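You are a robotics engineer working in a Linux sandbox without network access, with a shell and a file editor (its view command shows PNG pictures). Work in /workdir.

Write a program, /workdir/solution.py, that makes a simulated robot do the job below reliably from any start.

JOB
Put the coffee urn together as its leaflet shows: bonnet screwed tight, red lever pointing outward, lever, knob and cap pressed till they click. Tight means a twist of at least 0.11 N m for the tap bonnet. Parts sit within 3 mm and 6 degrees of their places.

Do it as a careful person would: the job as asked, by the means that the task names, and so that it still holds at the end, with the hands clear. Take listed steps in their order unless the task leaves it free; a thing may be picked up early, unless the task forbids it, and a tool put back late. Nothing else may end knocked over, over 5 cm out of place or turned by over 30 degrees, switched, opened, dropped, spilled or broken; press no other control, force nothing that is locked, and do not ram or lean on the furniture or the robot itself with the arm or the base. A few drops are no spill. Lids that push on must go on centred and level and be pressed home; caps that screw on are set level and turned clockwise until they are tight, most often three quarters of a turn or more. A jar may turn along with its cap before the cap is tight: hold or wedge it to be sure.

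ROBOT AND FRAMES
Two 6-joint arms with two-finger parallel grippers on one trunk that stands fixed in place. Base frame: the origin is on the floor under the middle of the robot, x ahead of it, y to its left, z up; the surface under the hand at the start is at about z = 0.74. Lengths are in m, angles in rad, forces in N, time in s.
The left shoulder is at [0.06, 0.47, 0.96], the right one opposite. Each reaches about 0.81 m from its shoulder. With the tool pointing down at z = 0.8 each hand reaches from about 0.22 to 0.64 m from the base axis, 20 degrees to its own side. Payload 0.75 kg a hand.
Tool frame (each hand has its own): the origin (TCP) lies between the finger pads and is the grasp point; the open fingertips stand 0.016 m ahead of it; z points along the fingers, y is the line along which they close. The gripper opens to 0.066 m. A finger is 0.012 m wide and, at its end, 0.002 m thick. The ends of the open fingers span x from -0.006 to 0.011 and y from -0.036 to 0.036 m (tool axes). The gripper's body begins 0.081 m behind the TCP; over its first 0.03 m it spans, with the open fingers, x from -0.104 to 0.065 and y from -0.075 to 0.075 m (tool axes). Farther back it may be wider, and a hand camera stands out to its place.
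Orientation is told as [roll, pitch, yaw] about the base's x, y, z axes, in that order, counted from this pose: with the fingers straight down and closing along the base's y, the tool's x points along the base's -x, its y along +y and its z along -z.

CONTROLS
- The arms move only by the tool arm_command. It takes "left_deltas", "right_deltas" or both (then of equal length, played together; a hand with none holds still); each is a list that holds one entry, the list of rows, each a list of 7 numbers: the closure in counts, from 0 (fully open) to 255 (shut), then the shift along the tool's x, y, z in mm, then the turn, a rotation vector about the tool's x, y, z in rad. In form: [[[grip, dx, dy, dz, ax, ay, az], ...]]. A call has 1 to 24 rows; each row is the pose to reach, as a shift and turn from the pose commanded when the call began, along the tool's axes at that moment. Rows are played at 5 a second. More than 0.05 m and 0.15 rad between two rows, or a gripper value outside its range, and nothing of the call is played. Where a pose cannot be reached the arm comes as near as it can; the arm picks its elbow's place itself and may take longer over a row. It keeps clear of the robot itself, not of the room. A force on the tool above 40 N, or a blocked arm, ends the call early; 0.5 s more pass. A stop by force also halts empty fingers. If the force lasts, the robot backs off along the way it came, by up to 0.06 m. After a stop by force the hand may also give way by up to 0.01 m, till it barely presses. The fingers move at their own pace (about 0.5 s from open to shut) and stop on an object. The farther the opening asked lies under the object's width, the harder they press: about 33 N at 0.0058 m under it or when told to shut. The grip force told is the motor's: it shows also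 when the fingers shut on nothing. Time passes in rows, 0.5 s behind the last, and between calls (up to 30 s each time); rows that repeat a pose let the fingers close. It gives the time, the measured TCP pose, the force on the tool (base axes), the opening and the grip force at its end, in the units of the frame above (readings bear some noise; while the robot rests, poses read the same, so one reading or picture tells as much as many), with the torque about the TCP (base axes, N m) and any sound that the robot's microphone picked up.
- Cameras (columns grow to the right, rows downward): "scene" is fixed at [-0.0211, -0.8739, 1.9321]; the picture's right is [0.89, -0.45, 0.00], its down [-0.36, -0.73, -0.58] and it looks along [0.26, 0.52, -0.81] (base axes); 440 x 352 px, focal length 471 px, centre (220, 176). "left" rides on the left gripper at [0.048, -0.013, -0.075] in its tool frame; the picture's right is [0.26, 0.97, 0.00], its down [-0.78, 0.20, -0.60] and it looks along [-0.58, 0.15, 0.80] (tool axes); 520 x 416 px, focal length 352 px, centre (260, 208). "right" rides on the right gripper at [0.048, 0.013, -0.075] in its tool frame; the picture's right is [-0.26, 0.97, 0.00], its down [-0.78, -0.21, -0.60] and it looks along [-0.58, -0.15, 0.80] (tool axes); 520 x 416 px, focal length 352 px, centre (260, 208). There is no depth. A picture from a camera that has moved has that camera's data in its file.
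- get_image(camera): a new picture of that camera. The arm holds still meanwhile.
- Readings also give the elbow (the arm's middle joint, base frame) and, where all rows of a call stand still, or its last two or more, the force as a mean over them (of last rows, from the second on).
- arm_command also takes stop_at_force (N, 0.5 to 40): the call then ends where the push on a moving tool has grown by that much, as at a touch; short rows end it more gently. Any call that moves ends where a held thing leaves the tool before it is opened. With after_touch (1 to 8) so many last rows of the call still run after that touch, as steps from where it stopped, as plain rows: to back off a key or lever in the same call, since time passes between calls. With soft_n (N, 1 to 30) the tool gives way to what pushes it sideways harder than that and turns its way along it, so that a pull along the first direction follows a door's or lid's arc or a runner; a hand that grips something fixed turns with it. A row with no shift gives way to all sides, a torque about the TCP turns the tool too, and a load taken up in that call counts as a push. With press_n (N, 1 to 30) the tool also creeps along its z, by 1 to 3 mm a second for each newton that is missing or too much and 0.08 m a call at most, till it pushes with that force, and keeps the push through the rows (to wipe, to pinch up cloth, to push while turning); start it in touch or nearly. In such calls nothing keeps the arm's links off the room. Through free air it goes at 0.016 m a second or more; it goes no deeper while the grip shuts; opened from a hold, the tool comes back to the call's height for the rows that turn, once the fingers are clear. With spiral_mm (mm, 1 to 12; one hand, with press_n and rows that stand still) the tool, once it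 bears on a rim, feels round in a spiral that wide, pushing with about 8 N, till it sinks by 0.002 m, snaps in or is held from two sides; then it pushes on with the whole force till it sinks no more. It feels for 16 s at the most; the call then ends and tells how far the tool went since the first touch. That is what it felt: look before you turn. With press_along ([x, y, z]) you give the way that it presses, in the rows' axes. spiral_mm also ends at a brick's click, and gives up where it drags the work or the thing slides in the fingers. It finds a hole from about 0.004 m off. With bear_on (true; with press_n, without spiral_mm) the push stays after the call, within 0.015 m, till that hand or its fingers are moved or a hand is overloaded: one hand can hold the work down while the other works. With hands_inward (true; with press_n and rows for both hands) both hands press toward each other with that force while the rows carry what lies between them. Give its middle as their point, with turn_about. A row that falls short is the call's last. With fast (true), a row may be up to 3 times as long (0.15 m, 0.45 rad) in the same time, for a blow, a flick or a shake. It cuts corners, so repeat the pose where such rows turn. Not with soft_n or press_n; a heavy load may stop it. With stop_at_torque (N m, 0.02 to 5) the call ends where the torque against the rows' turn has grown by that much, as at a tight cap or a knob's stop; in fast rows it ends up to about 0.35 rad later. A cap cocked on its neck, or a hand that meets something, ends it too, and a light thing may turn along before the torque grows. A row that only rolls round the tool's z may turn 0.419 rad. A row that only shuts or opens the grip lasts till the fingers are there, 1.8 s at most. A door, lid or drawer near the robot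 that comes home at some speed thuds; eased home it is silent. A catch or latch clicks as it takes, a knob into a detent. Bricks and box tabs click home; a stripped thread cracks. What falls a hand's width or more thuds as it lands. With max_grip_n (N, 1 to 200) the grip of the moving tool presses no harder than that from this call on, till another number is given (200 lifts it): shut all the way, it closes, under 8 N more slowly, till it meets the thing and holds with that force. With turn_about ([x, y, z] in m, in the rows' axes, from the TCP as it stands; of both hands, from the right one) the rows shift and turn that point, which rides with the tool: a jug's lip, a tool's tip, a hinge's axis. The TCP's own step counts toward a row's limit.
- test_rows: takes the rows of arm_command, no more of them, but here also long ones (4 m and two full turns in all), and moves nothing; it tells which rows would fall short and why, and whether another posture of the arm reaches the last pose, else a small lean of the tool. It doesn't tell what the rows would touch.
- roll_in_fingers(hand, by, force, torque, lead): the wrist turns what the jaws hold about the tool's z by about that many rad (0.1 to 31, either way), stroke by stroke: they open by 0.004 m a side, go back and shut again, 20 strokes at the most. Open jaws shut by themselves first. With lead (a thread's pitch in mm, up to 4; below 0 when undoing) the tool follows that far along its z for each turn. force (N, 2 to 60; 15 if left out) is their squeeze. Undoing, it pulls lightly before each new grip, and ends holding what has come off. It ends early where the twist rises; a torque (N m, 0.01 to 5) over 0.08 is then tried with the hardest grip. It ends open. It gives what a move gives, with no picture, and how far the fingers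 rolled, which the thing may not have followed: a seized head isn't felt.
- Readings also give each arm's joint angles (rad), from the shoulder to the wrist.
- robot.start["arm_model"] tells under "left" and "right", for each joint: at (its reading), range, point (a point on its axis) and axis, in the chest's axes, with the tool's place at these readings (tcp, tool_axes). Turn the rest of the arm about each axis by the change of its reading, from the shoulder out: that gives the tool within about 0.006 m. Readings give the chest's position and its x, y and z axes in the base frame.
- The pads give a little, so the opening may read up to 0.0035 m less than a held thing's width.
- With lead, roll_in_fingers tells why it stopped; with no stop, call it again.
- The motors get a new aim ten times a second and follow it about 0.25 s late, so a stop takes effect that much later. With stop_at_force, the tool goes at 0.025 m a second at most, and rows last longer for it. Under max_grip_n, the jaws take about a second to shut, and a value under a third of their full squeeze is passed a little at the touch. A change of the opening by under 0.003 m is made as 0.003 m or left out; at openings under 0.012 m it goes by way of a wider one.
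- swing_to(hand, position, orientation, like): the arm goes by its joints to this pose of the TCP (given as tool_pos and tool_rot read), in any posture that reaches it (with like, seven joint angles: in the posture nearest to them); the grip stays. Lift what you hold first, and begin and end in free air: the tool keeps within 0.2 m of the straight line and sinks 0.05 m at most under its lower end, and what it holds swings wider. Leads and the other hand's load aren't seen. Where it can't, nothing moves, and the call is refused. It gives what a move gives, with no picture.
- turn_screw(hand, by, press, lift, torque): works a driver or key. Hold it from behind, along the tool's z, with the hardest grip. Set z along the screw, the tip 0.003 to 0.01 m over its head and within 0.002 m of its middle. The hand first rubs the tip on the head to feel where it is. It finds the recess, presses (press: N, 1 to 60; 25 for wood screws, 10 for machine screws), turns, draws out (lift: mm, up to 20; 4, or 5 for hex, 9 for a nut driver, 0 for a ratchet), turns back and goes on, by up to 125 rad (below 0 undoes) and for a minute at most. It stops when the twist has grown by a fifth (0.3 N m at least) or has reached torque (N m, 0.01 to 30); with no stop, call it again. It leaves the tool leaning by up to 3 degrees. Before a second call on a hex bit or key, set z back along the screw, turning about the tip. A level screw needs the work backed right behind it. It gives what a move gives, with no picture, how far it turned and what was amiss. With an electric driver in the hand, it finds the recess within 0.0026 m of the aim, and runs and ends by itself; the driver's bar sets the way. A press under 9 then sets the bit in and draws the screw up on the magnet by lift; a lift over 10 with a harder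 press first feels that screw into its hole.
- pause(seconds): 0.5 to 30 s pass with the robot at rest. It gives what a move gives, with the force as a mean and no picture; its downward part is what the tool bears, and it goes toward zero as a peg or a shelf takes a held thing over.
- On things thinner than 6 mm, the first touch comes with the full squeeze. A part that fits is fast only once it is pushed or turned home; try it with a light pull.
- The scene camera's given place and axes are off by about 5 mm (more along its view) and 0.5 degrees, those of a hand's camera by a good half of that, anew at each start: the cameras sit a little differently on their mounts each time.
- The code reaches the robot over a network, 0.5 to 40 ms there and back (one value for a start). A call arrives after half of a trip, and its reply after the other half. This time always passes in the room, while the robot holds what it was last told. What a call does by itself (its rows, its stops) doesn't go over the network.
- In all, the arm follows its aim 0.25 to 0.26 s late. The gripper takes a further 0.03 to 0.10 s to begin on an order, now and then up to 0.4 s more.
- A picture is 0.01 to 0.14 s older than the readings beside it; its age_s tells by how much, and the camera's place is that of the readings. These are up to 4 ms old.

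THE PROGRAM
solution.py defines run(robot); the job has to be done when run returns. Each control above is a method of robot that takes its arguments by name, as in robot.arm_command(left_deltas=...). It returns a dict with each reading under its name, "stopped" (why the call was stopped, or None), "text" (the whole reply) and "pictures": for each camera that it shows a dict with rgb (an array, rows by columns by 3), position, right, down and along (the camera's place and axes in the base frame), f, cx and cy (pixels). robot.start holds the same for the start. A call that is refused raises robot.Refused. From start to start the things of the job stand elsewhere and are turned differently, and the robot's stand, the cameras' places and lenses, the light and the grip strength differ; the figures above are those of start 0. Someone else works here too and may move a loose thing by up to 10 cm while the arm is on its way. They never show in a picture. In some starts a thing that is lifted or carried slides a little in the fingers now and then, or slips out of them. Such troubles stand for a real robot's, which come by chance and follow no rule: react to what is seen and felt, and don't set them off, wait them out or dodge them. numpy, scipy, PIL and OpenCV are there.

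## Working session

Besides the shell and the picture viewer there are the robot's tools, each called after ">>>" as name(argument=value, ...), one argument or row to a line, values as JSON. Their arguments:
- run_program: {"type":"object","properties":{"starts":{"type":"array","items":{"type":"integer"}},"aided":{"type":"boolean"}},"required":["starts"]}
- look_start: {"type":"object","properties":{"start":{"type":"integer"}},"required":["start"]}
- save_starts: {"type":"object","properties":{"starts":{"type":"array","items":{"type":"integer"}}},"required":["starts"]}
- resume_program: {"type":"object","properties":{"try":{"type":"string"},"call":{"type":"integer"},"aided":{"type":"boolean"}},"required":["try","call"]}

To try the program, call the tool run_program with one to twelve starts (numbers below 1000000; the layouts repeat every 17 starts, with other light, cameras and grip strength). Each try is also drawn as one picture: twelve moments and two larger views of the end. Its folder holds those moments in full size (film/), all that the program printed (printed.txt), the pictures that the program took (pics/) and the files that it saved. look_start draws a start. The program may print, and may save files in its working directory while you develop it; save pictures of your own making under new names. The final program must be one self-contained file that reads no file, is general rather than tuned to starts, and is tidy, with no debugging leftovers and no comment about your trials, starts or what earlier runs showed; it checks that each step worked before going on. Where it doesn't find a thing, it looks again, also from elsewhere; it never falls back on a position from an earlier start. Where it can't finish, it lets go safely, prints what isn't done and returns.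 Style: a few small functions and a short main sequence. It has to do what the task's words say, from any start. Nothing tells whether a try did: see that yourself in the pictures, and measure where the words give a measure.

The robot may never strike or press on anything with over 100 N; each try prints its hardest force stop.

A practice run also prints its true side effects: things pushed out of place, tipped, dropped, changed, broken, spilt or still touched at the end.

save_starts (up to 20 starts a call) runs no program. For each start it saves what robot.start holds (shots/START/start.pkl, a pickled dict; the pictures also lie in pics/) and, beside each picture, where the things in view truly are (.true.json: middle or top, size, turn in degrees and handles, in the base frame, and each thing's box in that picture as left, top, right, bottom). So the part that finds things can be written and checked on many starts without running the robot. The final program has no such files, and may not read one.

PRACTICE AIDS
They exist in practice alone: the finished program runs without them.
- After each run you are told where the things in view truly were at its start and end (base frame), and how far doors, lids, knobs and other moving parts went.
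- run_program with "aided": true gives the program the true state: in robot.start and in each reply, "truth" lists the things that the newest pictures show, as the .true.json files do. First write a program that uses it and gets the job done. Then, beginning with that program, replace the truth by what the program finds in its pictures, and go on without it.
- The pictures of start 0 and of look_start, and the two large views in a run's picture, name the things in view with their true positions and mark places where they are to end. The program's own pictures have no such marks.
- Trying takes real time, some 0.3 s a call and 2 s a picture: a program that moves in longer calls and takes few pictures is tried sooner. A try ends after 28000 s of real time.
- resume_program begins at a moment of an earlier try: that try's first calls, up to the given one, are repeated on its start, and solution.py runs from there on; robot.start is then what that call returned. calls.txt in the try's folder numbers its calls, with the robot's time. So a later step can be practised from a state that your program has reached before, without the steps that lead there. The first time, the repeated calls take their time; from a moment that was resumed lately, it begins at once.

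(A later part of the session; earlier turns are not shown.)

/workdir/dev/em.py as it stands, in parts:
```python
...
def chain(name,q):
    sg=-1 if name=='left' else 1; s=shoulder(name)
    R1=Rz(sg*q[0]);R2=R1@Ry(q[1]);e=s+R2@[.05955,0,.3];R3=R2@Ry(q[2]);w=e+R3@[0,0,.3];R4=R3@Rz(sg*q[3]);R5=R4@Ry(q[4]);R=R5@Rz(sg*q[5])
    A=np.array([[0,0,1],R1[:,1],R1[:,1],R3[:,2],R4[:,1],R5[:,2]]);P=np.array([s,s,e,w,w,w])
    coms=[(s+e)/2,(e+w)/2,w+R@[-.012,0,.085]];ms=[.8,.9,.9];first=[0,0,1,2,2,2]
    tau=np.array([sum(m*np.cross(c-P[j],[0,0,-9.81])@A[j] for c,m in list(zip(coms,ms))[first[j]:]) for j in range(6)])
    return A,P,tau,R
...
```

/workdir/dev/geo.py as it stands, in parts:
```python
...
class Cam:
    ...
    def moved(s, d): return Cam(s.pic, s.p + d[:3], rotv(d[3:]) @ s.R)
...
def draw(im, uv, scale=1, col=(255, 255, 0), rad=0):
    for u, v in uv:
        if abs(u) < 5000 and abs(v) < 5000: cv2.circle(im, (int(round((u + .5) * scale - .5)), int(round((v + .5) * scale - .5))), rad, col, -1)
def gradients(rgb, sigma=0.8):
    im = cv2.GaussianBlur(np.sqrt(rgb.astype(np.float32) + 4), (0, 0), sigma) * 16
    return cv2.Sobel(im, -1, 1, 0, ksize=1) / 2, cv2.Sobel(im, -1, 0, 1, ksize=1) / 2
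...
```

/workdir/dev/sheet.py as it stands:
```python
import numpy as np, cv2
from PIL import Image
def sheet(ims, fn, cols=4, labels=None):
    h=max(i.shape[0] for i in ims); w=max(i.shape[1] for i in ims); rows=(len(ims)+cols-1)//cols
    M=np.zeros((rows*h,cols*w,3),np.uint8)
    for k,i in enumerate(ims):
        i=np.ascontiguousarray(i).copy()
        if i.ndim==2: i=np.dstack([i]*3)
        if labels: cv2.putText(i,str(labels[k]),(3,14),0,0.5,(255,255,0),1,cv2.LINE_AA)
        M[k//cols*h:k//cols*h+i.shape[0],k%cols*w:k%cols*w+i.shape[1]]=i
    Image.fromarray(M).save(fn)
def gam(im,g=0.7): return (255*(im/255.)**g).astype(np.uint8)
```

>>> run_program(
  starts=[23,24,25,26,27,28,29,30,31,32,33],
  aided=true,
)

```text
start 23: the program ran to its end; ended at 43 s after 41 calls; force stops 0; side effects: none; picture: runs/011_start23/film.png
truly, at the start (base frame, m): coffee urn middle [0.5, -0.106, 0.827], turned -98.0 degrees; pump tube middle [0.482, -0.494, 0.817], turned 108.0 degrees; grounds basket middle [0.45, -0.37, 0.768], turned -90.0 degrees; water spreader middle [0.279, 0.201, 0.761], turned -93.0 degrees; urn lid middle [0.436, 0.26, 0.763], turned -93.0 degrees; tap plunger middle [0.289, -0.32, 0.777], turned -48.0 degrees; tap spring middle [0.33, -0.49, 0.752], turned -4.0 degrees; gauge seal middle [0.505, -0.58, 0.753], turned -79.0 degrees; gauge tube middle [0.405, -0.5, 0.805], turned -90.0 degrees; sight knob middle [0.247, 0.351, 0.758], turned 55.0 degrees; tap bonnet middle [0.26, -0.524, 0.761], turned -103.0 degrees; tap lever middle [0.238, -0.286, 0.754], turned 9.0 degrees; gauge cap middle [0.543, -0.524, 0.748], turned -179.0 degrees; parts tray middle [0.37, -0.415, 0.755], turned -90.0 degrees; parts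 tray middle [0.374, 0.248, 0.746], turned -93.0 degrees
truly, at the end (base frame, m): coffee urn middle [0.5, -0.106, 0.827], turned -98.0 degrees; pump tube middle [0.482, -0.494, 0.817], turned 108.0 degrees; grounds basket middle [0.45, -0.37, 0.768], turned -90.0 degrees; water spreader middle [0.279, 0.201, 0.761], turned -93.0 degrees; urn lid middle [0.436, 0.26, 0.763], turned -93.0 degrees; tap plunger middle [0.289, -0.32, 0.777], turned -48.0 degrees; tap spring middle [0.33, -0.49, 0.752], turned -4.0 degrees; gauge seal middle [0.505, -0.58, 0.753], turned -79.0 degrees; gauge tube middle [0.405, -0.5, 0.805], turned -90.0 degrees; sight knob middle [0.247, 0.351, 0.758], turned 55.0 degrees; tap bonnet middle [0.26, -0.524, 0.761], turned -103.0 degrees; gauge cap middle [0.543, -0.524, 0.748], turned -179.0 degrees; parts tray middle [0.37, -0.415, 0.755], turned -90.0 degrees; parts tray middle [0.374, 0.248, 0.746], turned -93.0 degrees
48.341508865356445 43.3 20:22:11

start 24: the program ran to its end; ended at 43 s after 41 calls; force stops 0; side effects: none; picture: runs/011_start24/film.png
truly, at the start (base frame, m): coffee urn middle [0.531, -0.044, 0.827], turned -92.0 degrees; pump tube middle [0.349, -0.468, 0.817], turned -1.0 degrees; grounds basket middle [0.481, -0.314, 0.768], turned -4.0 degrees; water spreader middle [0.342, 0.245, 0.761], turned -96.0 degrees; urn lid middle [0.503, 0.294, 0.763], turned -96.0 degrees; tap plunger middle [0.246, -0.483, 0.773], turned -143.0 degrees; tap spring middle [0.428, -0.531, 0.748], turned -157.0 degrees; gauge seal middle [0.411, -0.455, 0.757], turned -177.0 degrees; gauge tube middle [0.455, -0.45, 0.805], turned -90.0 degrees; sight knob middle [0.328, 0.383, 0.758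], turned 22.0 degrees; tap bonnet middle [0.561, -0.543, 0.757], turned -123.0 degrees; tap lever middle [0.251, -0.249, 0.753], turned 49.0 degrees; gauge cap middle [0.286, -0.442, 0.752], turned 178.0 degrees; parts tray middle [0.42, -0.365, 0.755], turned -90.0 degrees; parts tray middle [0.439, 0.286, 0.746], turned -96.0 degrees
truly, at the end (base frame, m): coffee urn middle [0.531, -0.044, 0.827], turned -92.0 degrees; pump tube middle [0.349, -0.468, 0.817], turned -1.0 degrees; grounds basket middle [0.481, -0.314, 0.768], turned -4.0 degrees; water spreader middle [0.342, 0.245, 0.761], turned -96.0 degrees; urn lid middle [0.503, 0.294, 0.763], turned -96.0 degrees; tap plunger middle [0.246, -0.483, 0.773], turned -143.0 degrees; tap spring middle [0.428, -0.531, 0.748], turned -157.0 degrees; gauge seal middle [0.411, -0.455, 0.757], turned -177.0 degrees; gauge tube middle [0.455, -0.45, 0.805], turned -90.0 degrees; sight knob middle [0.328, 0.383, 0.758], turned 22.0 degrees; tap bonnet middle [0.561, -0.543, 0.757], turned -123.0 degrees; tap lever middle [0.251, -0.249, 0.753], turned 49.0 degrees; gauge cap middle [0.286, -0.442, 0.752], turned 178.0 degrees; parts tray middle [0.42, -0.365, 0.755], turned -90.0 degrees; parts tray middle [0.439, 0.286, 0.746], turned -96.0 degrees
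47.971312522888184 43.4 20:22:38

start 25: the program ran to its end; ended at 42 s after 41 calls; force stops 0; side effects: none; picture: runs/011_start25/film.png
truly, at the start (base frame, m): coffee urn middle [0.502, 0.02, 0.827], turned -108.0 degrees; pump tube middle [0.558, -0.5, 0.813], turned -57.0 degrees; grounds basket middle [0.5, -0.27, 0.768], turned -90.0 degrees; water spreader middle [0.39, 0.286, 0.761], turned -72.0 degrees; urn lid middle [0.515, 0.397, 0.763], turned -72.0 degrees; tap plunger middle [0.312, -0.197, 0.777], turned -152.0 degrees; tap spring middle [0.451, -0.438, 0.752], turned -63.0 degrees; gauge seal middle [0.614, -0.397, 0.749], turned 106.0 degrees; gauge tube middle [0.455, -0.4, 0.805], turned -90.0 degrees; sight knob middle [0.36, 0.389, 0.758], turned -173.0 degrees; tap bonnet middle [0.304, -0.354, 0.761], turned 70.0 degrees; tap lever middle [0.311, -0.237, 0.754], turned -90.0 degrees; gauge cap middle [0.383, -0.285, 0.752], turned -165.0 degrees; parts tray middle [0.42, -0.315, 0.755], turned -90.0 degrees; parts tray middle [0.461, 0.364, 0.746], turned -72.0 degrees
truly, at the end (base frame, m): coffee urn middle [0.502, 0.02, 0.827], turned -108.0 degrees; pump tube middle [0.558, -0.5, 0.813], turned -57.0 degrees; grounds basket middle [0.5, -0.27, 0.768], turned -90.0 degrees; water spreader middle [0.39, 0.286, 0.761], turned -72.0 degrees; urn lid middle [0.515, 0.397, 0.763], turned -72.0 degrees; tap spring middle [0.451, -0.438, 0.752], turned -63.0 degrees; gauge seal middle [0.614, -0.397, 0.749], turned 106.0 degrees; gauge tube middle [0.455, -0.4, 0.805], turned -90.0 degrees; sight knob middle [0.36, 0.389, 0.758], turned -173.0 degrees; tap bonnet middle [0.304, -0.354, 0.761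], turned 70.0 degrees; tap lever middle [0.311, -0.237, 0.754], turned -90.0 degrees; gauge cap middle [0.383, -0.285, 0.752], turned -165.0 degrees; parts tray middle [0.42, -0.315, 0.755], turned -90.0 degrees; parts tray middle [0.461, 0.364, 0.746], turned -72.0 degrees
45.379971981048584 42.2 20:22:07

start 26: the program ran to its end; ended at 43 s after 41 calls; force stops 0; side effects: none; picture: runs/011_start26/film.png
truly, at the start (base frame, m): coffee urn middle [0.508, -0.015, 0.827], turned -109.0 degrees; pump tube middle [0.587, -0.388, 0.817], turned -175.0 degrees; grounds basket middle [0.532, -0.284, 0.768], turned -176.0 degrees; water spreader middle [0.378, 0.263, 0.761], turned -90.0 degrees; urn lid middle [0.532, 0.33, 0.763], turned -90.0 degrees; tap plunger middle [0.44, -0.235, 0.777], turned -90.0 degrees; tap spring middle [0.356, -0.246, 0.752], turned -172.0 degrees; gauge seal middle [0.65, -0.327, 0.753], turned 151.0 degrees; gauge tube middle [0.505, -0.4, 0.805], turned -90.0 degrees; sight knob middle [0.421, 0.465, 0.754], turned -135.0 degrees; tap bonnet middle [0.434, -0.502, 0.757], turned 3.0 degrees; tap lever middle [0.294, -0.402, 0.748], turned -7.0 degrees; gauge cap middle [0.439, -0.358, 0.752], turned -60.0 degrees; parts tray middle [0.47, 0.315, 0.746], turned -90.0 degrees; parts tray middle [0.47, -0.315, 0.755], turned -90.0 degrees
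truly, at the end (base frame, m): coffee urn middle [0.508, -0.015, 0.827], turned -109.0 degrees; pump tube middle [0.587, -0.388, 0.817], turned -175.0 degrees; grounds basket middle [0.532, -0.284, 0.768], turned -176.0 degrees; water spreader middle [0.378, 0.263, 0.761], turned -90.0 degrees; urn lid middle [0.532, 0.33, 0.763], turned -90.0 degrees; tap spring middle [0.356, -0.246, 0.752], turned -172.0 degrees; gauge seal middle [0.65, -0.327, 0.753], turned 151.0 degrees; gauge tube middle [0.505, -0.4, 0.805], turned -90.0 degrees; sight knob middle [0.421, 0.465, 0.754], turned -135.0 degrees; tap bonnet middle [0.434, -0.502, 0.757], turned 3.0 degrees; tap lever middle [0.294, -0.402, 0.748], turned -7.0 degrees; gauge cap middle [0.439, -0.358, 0.752], turned -60.0 degrees; parts tray middle [0.47, -0.315, 0.755], turned -90.0 degrees; parts tray middle [0.47, 0.315, 0.746], turned -90.0 degrees
45.86073923110962 42.8 20:22:07

start 27: the program ran to its end; ended at 42 s after 41 calls; force stops 0; side effects: none; picture: runs/011_start27/film.png
truly, at the start (base frame, m): coffee urn middle [0.486, -0.009, 0.827], turned -92.0 degrees; pump tube middle [0.293, -0.365, 0.817], turned 151.0 degrees; grounds basket middle [0.45, -0.32, 0.768], turned -90.0 degrees; water spreader middle [0.307, 0.261, 0.762], turned 104.0 degrees; urn lid middle [0.48, 0.342, 0.763], turned -83.0 degrees; tap plunger middle [0.318, -0.276, 0.777], turned -45.0 degrees; tap spring middle [0.318, -0.432, 0.752], turned -124.0 degrees; gauge seal middle [0.344, -0.541, 0.753], turned -130.0 degrees; gauge tube middle [0.405, -0.45, 0.805], turned -90.0 degrees; sight knob middle [0.338, 0.372, 0.758], turned -132.0 degrees; tap bonnet middle [0.251, -0.526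, 0.757], turned 152.0 degrees; tap lever middle [0.257, -0.264, 0.752], turned 20.0 degrees; gauge cap middle [0.48, -0.528, 0.748], turned -114.0 degrees; parts tray middle [0.42, 0.32, 0.746], turned -83.0 degrees; parts tray middle [0.37, -0.365, 0.755], turned -90.0 degrees
truly, at the end (base frame, m): coffee urn middle [0.486, -0.009, 0.827], turned -92.0 degrees; pump tube middle [0.293, -0.365, 0.817], turned 151.0 degrees; grounds basket middle [0.45, -0.32, 0.768], turned -90.0 degrees; water spreader middle [0.307, 0.261, 0.762], turned 104.0 degrees; urn lid middle [0.48, 0.342, 0.763], turned -83.0 degrees; tap plunger middle [0.318, -0.276, 0.777], turned -45.0 degrees; tap spring middle [0.318, -0.432, 0.752], turned -124.0 degrees; gauge seal middle [0.344, -0.541, 0.753], turned -130.0 degrees; gauge tube middle [0.405, -0.45, 0.805], turned -90.0 degrees; tap bonnet middle [0.251, -0.526, 0.757], turned 152.0 degrees; tap lever middle [0.257, -0.264, 0.752], turned 20.0 degrees; gauge cap middle [0.48, -0.528, 0.748], turned -114.0 degrees; parts tray middle [0.37, -0.365, 0.755], turned -90.0 degrees; parts tray middle [0.42, 0.32, 0.746], turned -83.0 degrees
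47.30164813995361 42.5 20:23:06

start 28: the program ran to its end; ended at 43 s after 41 calls; force stops 0; side effects: none; picture: runs/011_start28/film.png
truly, at the start (base frame, m): coffee urn middle [0.496, 0.014, 0.827], turned -107.0 degrees; pump tube middle [0.57, -0.385, 0.817], turned -90.0 degrees; grounds basket middle [0.55, -0.27, 0.768], turned -90.0 degrees; water spreader middle [0.365, 0.327, 0.762], turned 178.0 degrees; urn lid middle [0.566, 0.377, 0.763], turned -89.0 degrees; tap plunger middle [0.645, -0.229, 0.773], turned 57.0 degrees; tap spring middle [0.397, -0.364, 0.752], turned 60.0 degrees; gauge seal middle [0.444, -0.419, 0.757], turned 153.0 degrees; gauge tube middle [0.505, -0.4, 0.805], turned -90.0 degrees; sight knob middle [0.424, 0.459, 0.758], turned -156.0 degrees; tap bonnet middle [0.528, -0.486, 0.757], turned 80.0 degrees; tap lever middle [0.351, -0.221, 0.752], turned 79.0 degrees; gauge cap middle [0.422, -0.281, 0.752], turned -127.0 degrees; parts tray middle [0.504, 0.362, 0.746], turned -89.0 degrees; parts tray middle [0.47, -0.315, 0.755], turned -90.0 degrees
truly, at the end (base frame, m): coffee urn middle [0.496, 0.014, 0.827], turned -107.0 degrees; pump tube middle [0.57, -0.385, 0.817], turned -90.0 degrees; grounds basket middle [0.55, -0.27, 0.768], turned -90.0 degrees; water spreader middle [0.365, 0.327, 0.762], turned 178.0 degrees; urn lid middle [0.566, 0.377, 0.763], turned -89.0 degrees; tap plunger middle [0.645, -0.229, 0.773], turned 57.0 degrees; gauge seal middle [0.444, -0.419, 0.757], turned 153.0 degrees; gauge tube middle [0.505, -0.4, 0.805], turned -90.0 degrees; sight knob middle [0.424, 0.459, 0.758], turned -156.0 degrees; tap bonnet middle [0.528, -0.486, 0.757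], turned 80.0 degrees; tap lever middle [0.351, -0.221, 0.752], turned 79.0 degrees; gauge cap middle [0.422, -0.281, 0.752], turned -127.0 degrees; parts tray middle [0.47, -0.315, 0.755], turned -90.0 degrees; parts tray middle [0.504, 0.362, 0.746], turned -89.0 degrees
47.92760729789734 42.8 20:22:38

start 29: the program ran to its end; ended at 42 s after 41 calls; force stops 0; side effects: none; picture: runs/011_start29/film.png
truly, at the start (base frame, m): coffee urn middle [0.547, 0.093, 0.827], turned -89.0 degrees; pump tube middle [0.554, -0.34, 0.817], turned -73.0 degrees; grounds basket middle [0.5, -0.22, 0.768], turned -90.0 degrees; water spreader middle [0.295, 0.35, 0.762], turned 25.0 degrees; urn lid middle [0.494, 0.423, 0.763], turned -80.0 degrees; tap plunger middle [0.39, -0.185, 0.777], turned -90.0 degrees; tap spring middle [0.303, -0.308, 0.752], turned 45.0 degrees; gauge seal middle [0.596, -0.277, 0.753], turned 52.0 degrees; gauge tube middle [0.455, -0.35, 0.805], turned -90.0 degrees; sight knob middle [0.269, 0.517, 0.756], turned 117.0 degrees; tap bonnet middle [0.294, -0.374, 0.761], turned 111.0 degrees; tap lever middle [0.311, -0.187, 0.754], turned -90.0 degrees; gauge cap middle [0.475, -0.385, 0.752], turned 156.0 degrees; parts tray middle [0.42, -0.265, 0.755], turned -90.0 degrees; parts tray middle [0.435, 0.397, 0.746], turned -80.0 degrees
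truly, at the end (base frame, m): coffee urn middle [0.547, 0.093, 0.827], turned -89.0 degrees; pump tube middle [0.554, -0.34, 0.817], turned -73.0 degrees; grounds basket middle [0.5, -0.22, 0.768], turned -90.0 degrees; water spreader middle [0.295, 0.35, 0.762], turned 25.0 degrees; urn lid middle [0.494, 0.423, 0.763], turned -80.0 degrees; tap spring middle [0.303, -0.308, 0.752], turned 45.0 degrees; gauge seal middle [0.596, -0.277, 0.753], turned 52.0 degrees; gauge tube middle [0.455, -0.35, 0.805], turned -90.0 degrees; sight knob middle [0.269, 0.517, 0.756], turned 117.0 degrees; tap bonnet middle [0.294, -0.374, 0.761], turned 111.0 degrees; gauge cap middle [0.475, -0.385, 0.752], turned 156.0 degrees; parts tray middle [0.435, 0.397, 0.746], turned -80.0 degrees; parts tray middle [0.42, -0.265, 0.755], turned -90.0 degrees
45.53003406524658 42.5 20:22:35

start 30: the program ran to its end; ended at 42 s after 41 calls; force stops 0; side effects: none; picture: runs/011_start30/film.png
truly, at the start (base frame, m): coffee urn middle [0.556, 0.036, 0.827], turned -89.0 degrees; pump tube middle [0.648, -0.453, 0.813], turned -124.0 degrees; grounds basket middle [0.537, -0.251, 0.768], turned -89.0 degrees; water spreader middle [0.362, 0.357, 0.762], turned 168.0 degrees; urn lid middle [0.589, 0.384, 0.764], turned 8.0 degrees; tap plunger middle [0.298, -0.222, 0.773], turned 107.0 degrees; gauge seal middle [0.465, -0.372, 0.757], turned 146.0 degrees; gauge tube middle [0.505, -0.35, 0.805], turned -90.0 degrees; sight knob middle [0.371, 0.476, 0.758], turned 11.0 degrees; tap bonnet middle [0.433, -0.281, 0.761], turned 172.0 degrees; tap lever middle [0.33, -0.154, 0.754], turned -88.0 degrees; gauge cap middle [0.405, -0.451, 0.748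], turned 175.0 degrees; parts tray middle [0.47, -0.265, 0.755], turned -90.0 degrees
truly, at the end (base frame, m): coffee urn middle [0.556, 0.036, 0.827], turned -89.0 degrees; pump tube middle [0.648, -0.453, 0.813], turned -124.0 degrees; grounds basket middle [0.537, -0.251, 0.768], turned -89.0 degrees; water spreader middle [0.362, 0.357, 0.762], turned 168.0 degrees; urn lid middle [0.589, 0.384, 0.764], turned 8.0 degrees; tap plunger middle [0.298, -0.222, 0.773], turned 107.0 degrees; tap spring middle [0.621, -0.369, 0.752], turned -16.0 degrees; gauge seal middle [0.465, -0.372, 0.757], turned 146.0 degrees; gauge tube middle [0.505, -0.35, 0.805], turned -90.0 degrees; sight knob middle [0.371, 0.476, 0.758], turned 11.0 degrees; tap lever middle [0.33, -0.154, 0.754], turned -88.0 degrees; gauge cap middle [0.405, -0.451, 0.748], turned 175.0 degrees; parts tray middle [0.508, 0.381, 0.746], turned -94.0 degrees; parts tray middle [0.47, -0.265, 0.755], turned -90.0 degrees
47.22670316696167 42.2 20:23:05

start 31: the program ran to its end; ended at 43 s after 41 calls; force stops 0; side effects: none; picture: runs/011_start31/film.png
truly, at the start (base frame, m): coffee urn middle [0.511, -0.061, 0.827], turned -107.0 degrees; pump tube middle [0.494, -0.544, 0.813], turned 103.0 degrees; grounds basket middle [0.5, -0.32, 0.768], turned -90.0 degrees; water spreader middle [0.288, 0.275, 0.762], turned -39.0 degrees; urn lid middle [0.482, 0.28, 0.763], turned -90.0 degrees; tap plunger middle [0.36, -0.263, 0.777], turned -24.0 degrees; tap spring middle [0.572, -0.403, 0.752], turned 31.0 degrees; gauge seal middle [0.381, -0.481, 0.757], turned 10.0 degrees; gauge tube middle [0.455, -0.45, 0.805], turned -90.0 degrees; sight knob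 middle [0.34, 0.413, 0.756], turned -69.0 degrees; tap bonnet middle [0.324, -0.467, 0.761], turned 85.0 degrees; tap lever middle [0.291, -0.239, 0.754], turned 139.0 degrees; gauge cap middle [0.271, -0.455, 0.752], turned 162.0 degrees; parts tray middle [0.42, 0.265, 0.746], turned -90.0 degrees; parts tray middle [0.42, -0.365, 0.755], turned -90.0 degrees
truly, at the end (base frame, m): coffee urn middle [0.511, -0.061, 0.827], turned -107.0 degrees; pump tube middle [0.494, -0.544, 0.813], turned 103.0 degrees; grounds basket middle [0.5, -0.32, 0.768], turned -90.0 degrees; water spreader middle [0.288, 0.275, 0.762], turned -39.0 degrees; urn lid middle [0.482, 0.28, 0.763], turned -90.0 degrees; tap plunger middle [0.36, -0.263, 0.777], turned -24.0 degrees; tap spring middle [0.572, -0.403, 0.752], turned 31.0 degrees; gauge seal middle [0.381, -0.481, 0.757], turned 10.0 degrees; gauge tube middle [0.455, -0.45, 0.805], turned -90.0 degrees; sight knob middle [0.34, 0.413, 0.756], turned -69.0 degrees; tap bonnet middle [0.324, -0.467, 0.761], turned 85.0 degrees; tap lever middle [0.291, -0.239, 0.754], turned 139.0 degrees; gauge cap middle [0.271, -0.455, 0.752], turned 162.0 degrees; parts tray middle [0.42, -0.365, 0.755], turned -90.0 degrees; parts tray middle [0.42, 0.265, 0.746], turned -90.0 degrees
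47.070088148117065 43.4 20:22:09

start 32: the program ran to its end; ended at 42 s after 41 calls; force stops 0; side effects: none; picture: runs/011_start32/film.png
truly, at the start (base frame, m): coffee urn middle [0.55, -0.011, 0.827], turned -104.0 degrees; pump tube middle [0.376, -0.341, 0.817], turned 72.0 degrees; grounds basket middle [0.55, -0.27, 0.768], turned -90.0 degrees; water spreader middle [0.394, 0.332, 0.762], turned 56.0 degrees; urn lid middle [0.576, 0.348, 0.763], turned -93.0 degrees; tap plunger middle [0.353, -0.214, 0.777], turned -97.0 degrees; tap spring middle [0.458, -0.427, 0.752], turned -1.0 degrees; gauge seal middle [0.425, -0.479, 0.749], turned 9.0 degrees; gauge tube middle [0.505, -0.4, 0.805], turned -90.0 degrees; sight knob middle [0.422, 0.453, 0.758], turned -126.0 degrees; tap bonnet middle [0.341, -0.415, 0.761], turned 114.0 degrees; tap lever middle [0.314, -0.181, 0.754], turned 4.0 degrees; gauge cap middle [0.492, -0.357, 0.752], turned 52.0 degrees; parts tray middle [0.47, -0.315, 0.755], turned -90.0 degrees; parts tray middle [0.513, 0.337, 0.746], turned -93.0 degrees
truly, at the end (base frame, m): coffee urn middle [0.55, -0.011, 0.827], turned -104.0 degrees; pump tube middle [0.376, -0.341, 0.817], turned 72.0 degrees; grounds basket middle [0.55, -0.27, 0.768], turned -90.0 degrees; water spreader middle [0.394, 0.332, 0.762], turned 56.0 degrees; urn lid middle [0.576, 0.348, 0.763], turned -93.0 degrees; tap plunger middle [0.353, -0.214, 0.777], turned -97.0 degrees; tap spring middle [0.458, -0.427, 0.752], turned -1.0 degrees; gauge seal middle [0.425, -0.479, 0.749], turned 9.0 degrees; gauge tube middle [0.505, -0.4, 0.805], turned -90.0 degrees; sight knob middle [0.422, 0.453, 0.758],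 turned -126.0 degrees; tap bonnet middle [0.341, -0.415, 0.761], turned 114.0 degrees; gauge cap middle [0.492, -0.357, 0.752], turned 52.0 degrees; parts tray middle [0.47, -0.315, 0.755], turned -90.0 degrees; parts tray middle [0.513, 0.337, 0.746], turned -93.0 degrees
49.10378956794739 42.1 20:22:39

start 33: the program ran to its end; ended at 43 s after 41 calls; force stops 0; side effects: none; picture: runs/011_start33/film.png
truly, at the start (base frame, m): coffee urn middle [0.53, -0.079, 0.827], turned -92.0 degrees; pump tube middle [0.524, -0.451, 0.817], turned 129.0 degrees; grounds basket middle [0.5, -0.32, 0.768], turned -90.0 degrees; water spreader middle [0.305, 0.262, 0.762], turned 15.0 degrees; urn lid middle [0.482, 0.28, 0.763], turned -90.0 degrees; tap plunger middle [0.248, -0.351, 0.773], turned -85.0 degrees; tap spring middle [0.386, -0.434, 0.752], turned -65.0 degrees; gauge seal middle [0.404, -0.394, 0.757], turned -36.0 degrees; gauge tube middle [0.455, -0.45, 0.805], turned -90.0 degrees; sight knob middle [0.371, 0.425, 0.754], turned 137.0 degrees; tap bonnet middle [0.391, -0.531, 0.757], turned 65.0 degrees; tap lever middle [0.311, -0.287, 0.754], turned -90.0 degrees; gauge cap middle [0.335, -0.354, 0.752], turned -1.0 degrees; parts tray middle [0.42, 0.265, 0.746], turned -90.0 degrees; parts tray middle [0.42, -0.365, 0.755], turned -90.0 degrees
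truly, at the end (base frame, m): coffee urn middle [0.53, -0.079, 0.827], turned -92.0 degrees; pump tube middle [0.524, -0.451, 0.817], turned 129.0 degrees; grounds basket middle [0.5, -0.32, 0.768], turned -90.0 degrees; water spreader middle [0.305, 0.262, 0.762], turned 15.0 degrees; urn lid middle [0.482, 0.28, 0.763], turned -90.0 degrees; tap plunger middle [0.248, -0.351, 0.773], turned -85.0 degrees; tap spring middle [0.386, -0.434, 0.752], turned -65.0 degrees; gauge seal middle [0.404, -0.394, 0.757], turned -36.0 degrees; gauge tube middle [0.455, -0.45, 0.805], turned -90.0 degrees; tap bonnet middle [0.391, -0.531, 0.757], turned 65.0 degrees; tap lever middle [0.311, -0.287, 0.754], turned -90.0 degrees; gauge cap middle [0.335, -0.354, 0.752], turned -1.0 degrees; parts tray middle [0.42, -0.365, 0.755], turned -90.0 degrees; parts tray middle [0.42, 0.265, 0.746], turned -90.0 degrees
47.4925274848938 42.9 20:23:07
```

```bash
cd /workdir; python3 - <<'E'
import sys,pickle,glob; sys.path.insert(0,'dev')
from sheet import *
L,lag=pickle.load(open('runs/010_start20/log.pkl','rb'))
sheet([cv2.resize(gam(x['pic']['rgb']),None,fx=.75,fy=.75,interpolation=cv2.INTER_AREA) for x in L[:12]],'view/a.png',4,range(12))
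E
```

```text
(no output)
```

View /workdir/view/a.png

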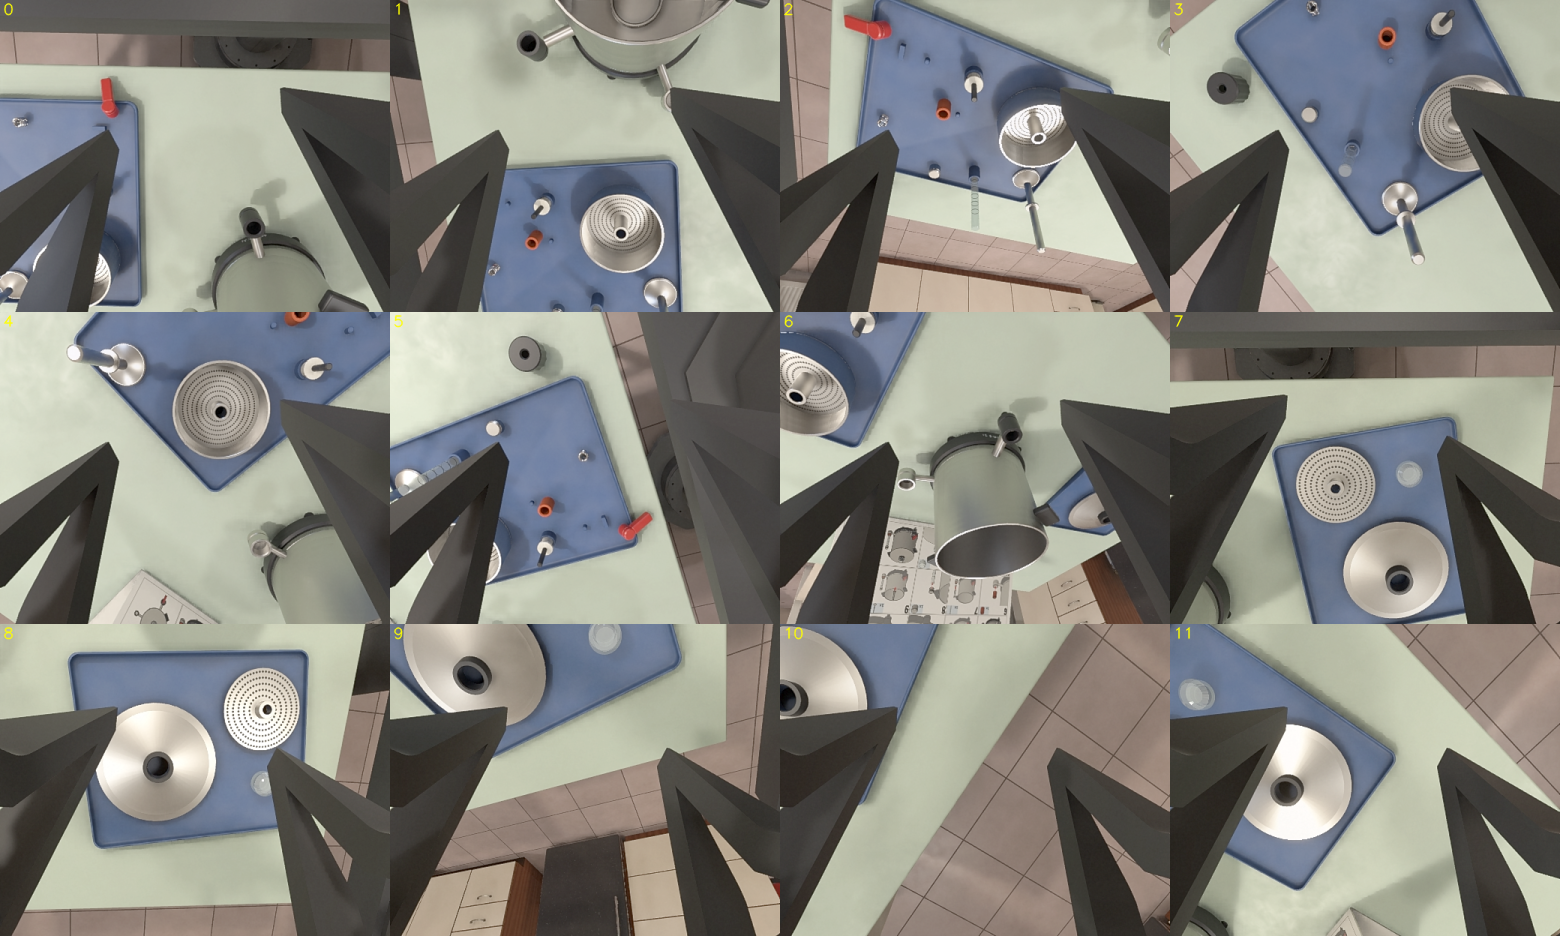

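```bash
cd /workdir; python3 - <<'E'
import sys,pickle,glob; sys.path.insert(0,'dev')
from em import chain
import numpy as np
np.set_printoptions(precision=1,suppress=True,linewidth=220)
D=[pickle.load(open(f,'rb')) for f in sorted(glob.glob('runs/01[01]_*/log.pkl'))]
A=np.array([[l[3] for l in d[1]] for d in D])*1e3
for k in range(0,8,2):
    print(D[0][1][k][0],D[0][1][k][2],chain(D[0][1][k][0],D[0][1][k][2])[2]*10)
    m=(A[:,k]+A[:,k+1])/2;b=(A[:,k]-A[:,k+1])/2
    print('  centre',m.mean(0),m.std(0),' band',b.mean(0),b.std(0))
print(((A[:,0]-A[:,1])/2)[:8]);print(((A[:,2]-A[:,3])/2)[:8])
for i in range(14):
    l=D[0][0][i];a=l['arm']
    E=np.array([np.delete(d[0][i]['r'][a+'_joint angles'],2)-l['qc'] for d in D])*1e3
    print(i,l['qc'],np.sign(l['qc']-D[0][0][i-1]['qc']),chain(a,l['qc'])[2][1:5]*10,E.mean(0),E.std(0))
E
```

```text
right [ 0.9  0.2  1.5 -0.0  1.0  0.0] [ 0.0 70.7 44.0  0.0  4.5 -0.0]
  centre [ 0.4 17.8  8.3 -0.5  3.3 -0.7] [2.0 2.2 3.9 2.0 2.6 2.5]  band [ 1.5 13.1  6.3  1.5  4.5  2.9] [1.5 2.9 4.4 1.8 2.9 2.4]
right [ 0.1 -0.6  2.1  0.0  1.6  0.1] [ 0.0 17.3 40.8  0.1  1.1  0.0]
  centre [-1.0  4.9  8.4 -0.1  0.7 -1.6] [3.4 2.4 2.6 1.1 2.5 3.8]  band [2.3 5.4 7.4 2.3 3.3 1.1] [3.1 1.7 1.6 1.4 1.5 3.0]
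left [ 0.9  0.2  1.5 -0.0  1.0  0.0] [ 0.0 70.7 44.0 -0.0  4.5  0.0]
  centre [-0.4 16.9  9.1 -0.4  2.3 -2.0] [1.8 2.4 5.6 2.1 4.4 3.0]  band [ 1.0 12.9  6.2  2.2  2.5  1.4] [1.7 1.7 3.2 2.5 2.7 3.1]
left [ 0.1 -0.6  2.1 -0.0  1.6  0.1] [ 0.0 17.3 40.8 -0.1  1.1 -0.0]
  centre [ 0.4  5.3  7.8 -1.2  1.2 -1.1] [2.5 1.6 2.3 1.0 2.3 2.4]  band [ 1.3  4.8  7.6  2.1  3.6 -0.1] [2.2 1.7 1.5 1.2 1.4 2.3]
[[ 1.0 12.5  6.0  3.5  3.5 -1.0]
 [ 4.0 11.0  5.5  0.0  5.0  3.0]
 [ 2.0 13.5  6.0  3.5  5.0  3.0]
 [ 4.5 17.5  3.5 -2.0  1.5  6.0]
 [ 2.5 14.0  2.5  2.0  7.0  4.5]
 [ 0.5 10.5  8.5  0.5  1.0  2.5]
 [ 0.5 10.5  5.0  1.0  7.0  5.0]
 [ 1.0 13.5  8.5  3.5  2.5  0.5]]
[[ 4.5  7.0  9.0  1.0  2.5  3.5]
 [-2.0  5.5  6.0  2.5  3.5 -1.0]
 [ 2.5  8.0  6.0  2.5  6.0  1.5]
 [ 8.0  5.5  7.0  1.0  3.5  7.0]
 [ 1.0  7.5  7.0  4.5  2.5 -1.0]
 [ 0.0  5.0  7.5  1.5 -1.0  0.0]
 [ 0.5  2.5  8.0  1.5  3.5 -1.5]
 [ 6.0  3.5  8.0  0.0  3.5  3.5]]
0 [0.8 0.2 1.5 0.2 1.8 0.5] [ 1.0  1.0 -1.0  1.0  1.0  1.0] [63.0 37.8 -0.9 -1.7] [ 0.7 14.2  1.4 -5.7 -5.1  2.2] [ 1.9 12.0  6.2  1.0  1.5  3.1]
1 [0.4 0.5 1.1 0.4 1.5 1.8] [-1.0  1.0 -1.0  1.0 -1.0  1.0] [80.1 40.1 -1.9  0.4] [ 0.2  5.7 16.5 -5.6  4.2 -5.8] [1.1 2.4 3.7 2.5 3.1 2.1]
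2 [ 0.7  0.1  1.7 -0.2  1.5  1.7] [ 1.0 -1.0  1.0 -1.0 -1.0 -1.0] [55.5 39.2  2.5 -0.2] [-2.8 25.7 -1.5  8.5  3.4  1.2] [1.3 1.7 2.1 2.4 2.9 2.1]
3 [-0.0  0.3  1.4  0.1  1.8  0.3] [-1.0  1.0 -1.0  1.0  1.0 -1.0] [69.2 37.6 -0.5 -1.9] [ 0.9  3.9 15.3 -4.2 -5.3  5.0] [1.3 2.0 1.7 1.9 2.1 2.7]
4 [ 0.3  0.6  0.9 -0.3  1.9 -0.9] [ 1.0  1.0 -1.0 -1.0  1.0 -1.0] [85.4 38.2  1.4 -1.2] [-0.7  6.1 15.0  5.6 -3.0  2.6] [1.3 2.7 4.5 1.8 3.4 2.4]
5 [ 0.1 -0.5  2.2 -0.4  1.5 -1.3] [-1.0 -1.0  1.0 -1.0 -1.0 -1.0] [17.5 38.9  1.9 -0.5] [ 3.4 12.3 -1.2  4.0  4.1  4.7] [2.8 1.9 1.6 2.1 1.3 3.8]
6 [ 0.6 -0.2  1.9  0.0  1.3 -0.3] [ 1.0  1.0 -1.0  1.0 -1.0  1.0] [42.5 41.3 -0.7  2.1] [-2.0  1.5 16.8 -5.3  5.6 -4.9] [1.7 1.0 1.7 2.5 2.1 3.9]
7 [0.8 0.2 1.5 0.2 1.8 0.5] [ 1.0  1.0 -1.0  1.0  1.0  1.0] [63.0 37.8  0.9 -1.7] [-0.9  2.5 15.7 -4.0 -4.8 -3.5] [1.6 1.2 1.7 1.8 1.8 2.2]
8 [0.4 0.5 1.1 0.4 1.5 1.8] [-1.0  1.0 -1.0  1.0 -1.0  1.0] [80.1 40.1  1.9  0.4] [ 0.4  5.1 16.0 -5.9  4.9 -5.1] [1.2 2.3 3.3 1.8 2.7 1.7]
9 [ 0.7  0.1  1.7 -0.2  1.5  1.7] [ 1.0 -1.0  1.0 -1.0 -1.0 -1.0] [55.5 39.2 -2.5 -0.2] [-2.9 26.1 -2.0  8.2  3.8  1.8] [1.5 1.7 2.4 1.6 2.8 2.5]
10 [-0.0  0.3  1.4  0.1  1.8  0.3] [-1.0  1.0 -1.0  1.0  1.0 -1.0] [69.2 37.6  0.5 -1.9] [ 1.0  3.8 15.0 -4.9 -5.1  4.7] [1.2 1.8 2.0 1.6 2.6 2.2]
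11 [ 0.3  0.6  0.9 -0.3  1.9 -0.9] [ 1.0  1.0 -1.0 -1.0  1.0 -1.0] [85.4 38.2 -1.4 -1.2] [-1.1  5.4 15.8  5.7 -3.2  2.3] [1.0 2.6 4.6 1.7 2.3 2.4]
12 [ 0.1 -0.5  2.2 -0.4  1.5 -1.3] [-1.0 -1.0  1.0 -1.0 -1.0 -1.0] [17.5 38.9 -1.9 -0.5] [ 2.8 13.5 -2.5  4.7  5.6  4.3] [2.7 1.6 1.3 1.7 1.5 2.5]
13 [ 0.6 -0.2  1.9  0.0  1.3 -0.3] [ 1.0  1.0 -1.0  1.0 -1.0  1.0] [42.5 41.3  0.7  2.1] [-1.5  1.9 15.9 -6.0  5.6 -4.1] [1.9 0.9 1.5 2.1 1.7 3.1]
```

```bash
cd /workdir
cat > dev/data.py <<'E'
import sys,pickle,glob,re; sys.path.insert(0,'/workdir/dev')
import numpy as np
np.set_printoptions(precision=1,suppress=True,linewidth=220,floatmode='fixed')
def survey(s):
    return pickle.load(open(glob.glob(f'/workdir/runs/01[01]_start{s}/log.pkl')[0],'rb'))[0]
def truth(L):
    T={}
    for l in L:
        for t in l['truth']: T[t['name']+(' L' if t['name']=='parts tray' and t['centre'][1]>0 else '')]=t
    return T
E
cat > dev/fing.py <<'E'
from data import *; from geo import *; from sheet import *
from scipy.optimize import least_squares
def mount(arm):
    s=1 if arm=='left' else -1
    al=np.array([-.5767,.1528*s,.8025]);ri=np.array([.2561*s,.9666,0])
    return np.array([.0481,-.0129*s,-.075]),Rot.from_matrix(np.c_[ri,np.cross(al,ri),al]).as_matrix()
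def model(g,w):
    xa,ya,xb,xc,xd,th,xa2,ya2=g;S=[]
    for s in(-1,1):
        A,B,B2,C,D=[np.array([x,s*(w/2+y),z])/1000 for x,y,z in[(xa,ya,-55),(xb,th,16),(xb,0,16),(-xc,0,16),(-xd,0,-55)]]
        S+=[(B,B+(A-B)*.62,20),(B2,C,6),(C,C+(D-C)*.8,20),(B,B2,2)]
    P=np.vstack([a+(b-a)*((np.arange(n)+.5)/n)[:,None] for a,b,n in S]);T=np.vstack([np.tile((b-a)/np.linalg.norm(b-a),(n,1)) for a,b,n in S])
    return P,T
if __name__=='__main__':
    g=np.array([30,22,5.5,5.5,30,2,0,0.]);I=[]
    for s in range(17,34):
        L=survey(s)
        for arm in('right','left'):
            ls=[l for l in L if l['arm']==arm];mx=np.max([l['pic']['rgb'] for l in ls],0)
            I.append(dict(arm=arm,mx=mx,G=gradients(mx),c0=Cam(ls[0]['pic'],*mount(arm)),w=ls[0]['r'][arm+'_gripper_width']*1e3,d=np.zeros(6)))
    ims=[]
    for i in I[:6]:
        im=i['mx'].copy();draw(im,i['c0'].px(model(g,i['w'])[0]),1,(255,0,0),1);ims.append(im)
    sheet(ims,'view/a.png',3);pickle.dump(I,open('/tmp/fi.pkl','wb'))
E
python3 dev/fing.py
```

```text
(no output)
```

View /workdir/view/a.png

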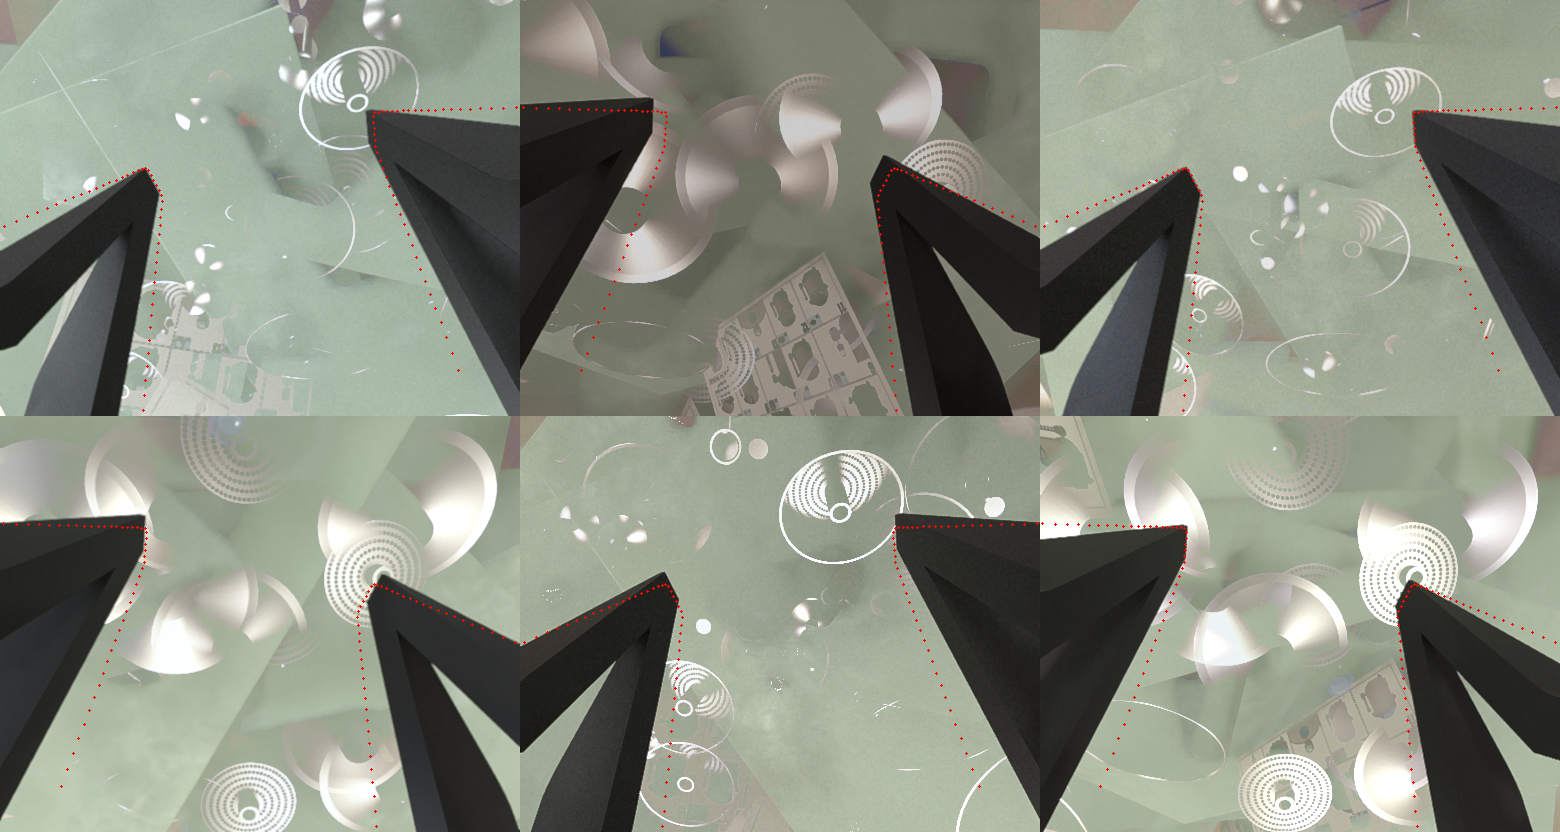

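```bash
cd /workdir; cat > dev/fing2.py <<'E'
from fing import *
I=pickle.load(open('/tmp/fi.pkl','rb'))
def model(g,w):
    xa,ya,xb,xc,xd,th,yd,yt=g;S=[]
    for s in(-1,1):
        A,B,B2,C,D=[np.array([x,s*(w/2+y),z])/1000 for x,y,z in[(xa,ya,-55),(xb,th+yt,16),(xb,yt,16),(-xc,yt,16),(-xd,yd,-55)]]
        S+=[(B,B+(A-B)*.55,20),(B2,C,6),(C,C+(D-C)*.8,20),(B,B2,2)]
    return np.vstack([a+(b-a)*((np.arange(n)+.5)/n)[:,None] for a,b,n in S])
from scipy.ndimage import map_coordinates
for i in I:
    g=cv2.GaussianBlur(i['mx'][...,1],(0,0),.7);m=(g<0.6*np.median(g[:90])).astype(np.uint8)
    m=cv2.morphologyEx(m,cv2.MORPH_OPEN,np.ones((3,3)))
    for c in cv2.findContours(m,cv2.RETR_EXTERNAL,cv2.CHAIN_APPROX_NONE)[0]:
        if cv2.contourArea(c)<5000: cv2.drawContours(m,[c],0,0,-1)
    i['sd']=cv2.GaussianBlur(cv2.distanceTransform(1-m,cv2.DIST_L2,5)-cv2.distanceTransform(m,cv2.DIST_L2,5)+(m-.5).astype(np.float32),(0,0),1)
def res1(i,g,d):
    uv=i['c0'].moved(d*1e-3).px(model(g,i['w']));ok=(uv>2).all(1)&(uv<[517,413]).all(1)
    return np.r_[map_coordinates(i['sd'],uv.T[::-1],order=1,mode='nearest')*ok/1.5,d[:3]/2.7,d[3:]/5]
def res(x):
    return np.r_[np.concatenate([res1(i,x[:8],x[8+6*k:14+6*k]) for k,i in enumerate(I)]),(x[:8]-g0)/[10,10,1,1,10,1,10,1]]
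g0=np.array([28,22,5.5,5.5,22,2,0,0.]);n=96+6
sp=np.zeros((n*len(I)+8,8+6*len(I)));sp[:,:8]=1
for k in range(len(I)): sp[n*k:n*k+n,8+6*k:14+6*k]=1
r=least_squares(res,np.r_[g0,np.zeros(6*len(I))],jac_sparsity=sp,loss='soft_l1',diff_step=None,max_nfev=60,x_scale='jac')
g=r.x[:8];D=r.x[8:].reshape(-1,6);print(g,r.fun.std());print(D[::2].mean(0),D[1::2].mean(0),D.std(0));print(D[:8])
print(r.fun[:-8].reshape(len(I),-1)[::2].mean(0)*1.5)
ims=[]
L=pickle.load(open('runs/009_start2/log.pkl','rb'))
i=dict(I[4]);d=None
for k in(0,1,2,3,4,5):
    im=gam(L[k]['pic']['rgb'])
    c=Cam(L[k]['pic'],*mount('right'))
    if d is None:
        tips=np.array([(g[2],33+g[5],16),(-g[3],33,16),(-g[3],-33,16),(g[2],-33-g[5],16)])/1e3
        d=least_squares(lambda d:(c.moved(np.r_[d,0,0,0]).px(tips)-[(382,102),(377,136),(161,184),(147,158)]).ravel(),np.zeros(3)).x;print(d*1e3)
    draw(im,c.moved(np.r_[d,0,0,0]).px(model(g,L[k]['r']['right_gripper_width']*1e3)),1,(255,0,0),1);ims.append(im)
sheet(ims,'view/a.png',3)
E
time python3 dev/fing2.py
```

```text
[24.6 24.3  7.5  2.1 22.1  1.8  4.2 -0.1] 0.6060832994879858
[-0.2 -0.0  0.4 -1.3  0.0  1.4] [-0.5  0.6 -0.4  2.2 -0.1 -0.8] [2.5 1.9 2.7 3.0 1.1 2.1]
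[[ 2.2  0.5 -1.3 -0.6 -0.5  1.5]
 [-0.6  4.1 -1.0  1.0 -0.2  0.3]
 [ 1.7 -0.1 -0.0 -0.4  0.4  2.8]
 [-2.5  0.2  2.7  0.3 -1.2 -0.5]
 [-1.4 -0.8 -0.6 -0.3 -0.3  1.6]
 [ 2.3  0.7 -2.4  0.7  0.2  0.0]
 [ 2.5  0.1  1.7 -1.8  0.2  1.1]
 [ 3.9 -0.1 -6.0 10.0 -0.1 -0.2]]
[-0.1 -0.1 -0.1 -0.0  0.0  0.1  0.1  0.2  0.2  0.2  0.3  0.3  0.3  0.4  0.4  0.5  0.5  0.6  0.6  0.3  1.0  0.9  0.9  1.0  1.0  1.0  0.7  0.6  0.5  0.5  0.4  0.4  0.2  0.1  0.1  0.1 -0.0 -0.1 -0.2 -0.3 -0.4 -0.4 -0.6
 -0.6 -0.7 -0.8 -0.1  0.6 -0.0 -0.0 -0.1 -0.0 -0.1 -0.1 -0.1 -0.1 -0.0 -0.1 -0.2 -0.1 -0.2 -0.2 -0.3 -0.3 -0.3 -0.3 -0.4 -0.4 -0.7 -0.9 -0.9 -1.1 -1.1 -1.0 -1.0 -1.0 -0.9 -0.8 -0.7 -0.6 -0.5 -0.4 -0.2 -0.1 -0.0  0.2
  0.2  0.4  0.5  0.6  0.8  1.0  1.8  2.9 -0.2 -0.4 -0.1 -0.0  0.2 -0.4  0.0  0.4]
[ 0.4 -1.3 -2.3]
real	0m7.287s
user	0m6.864s
sys	0m0.337s
```

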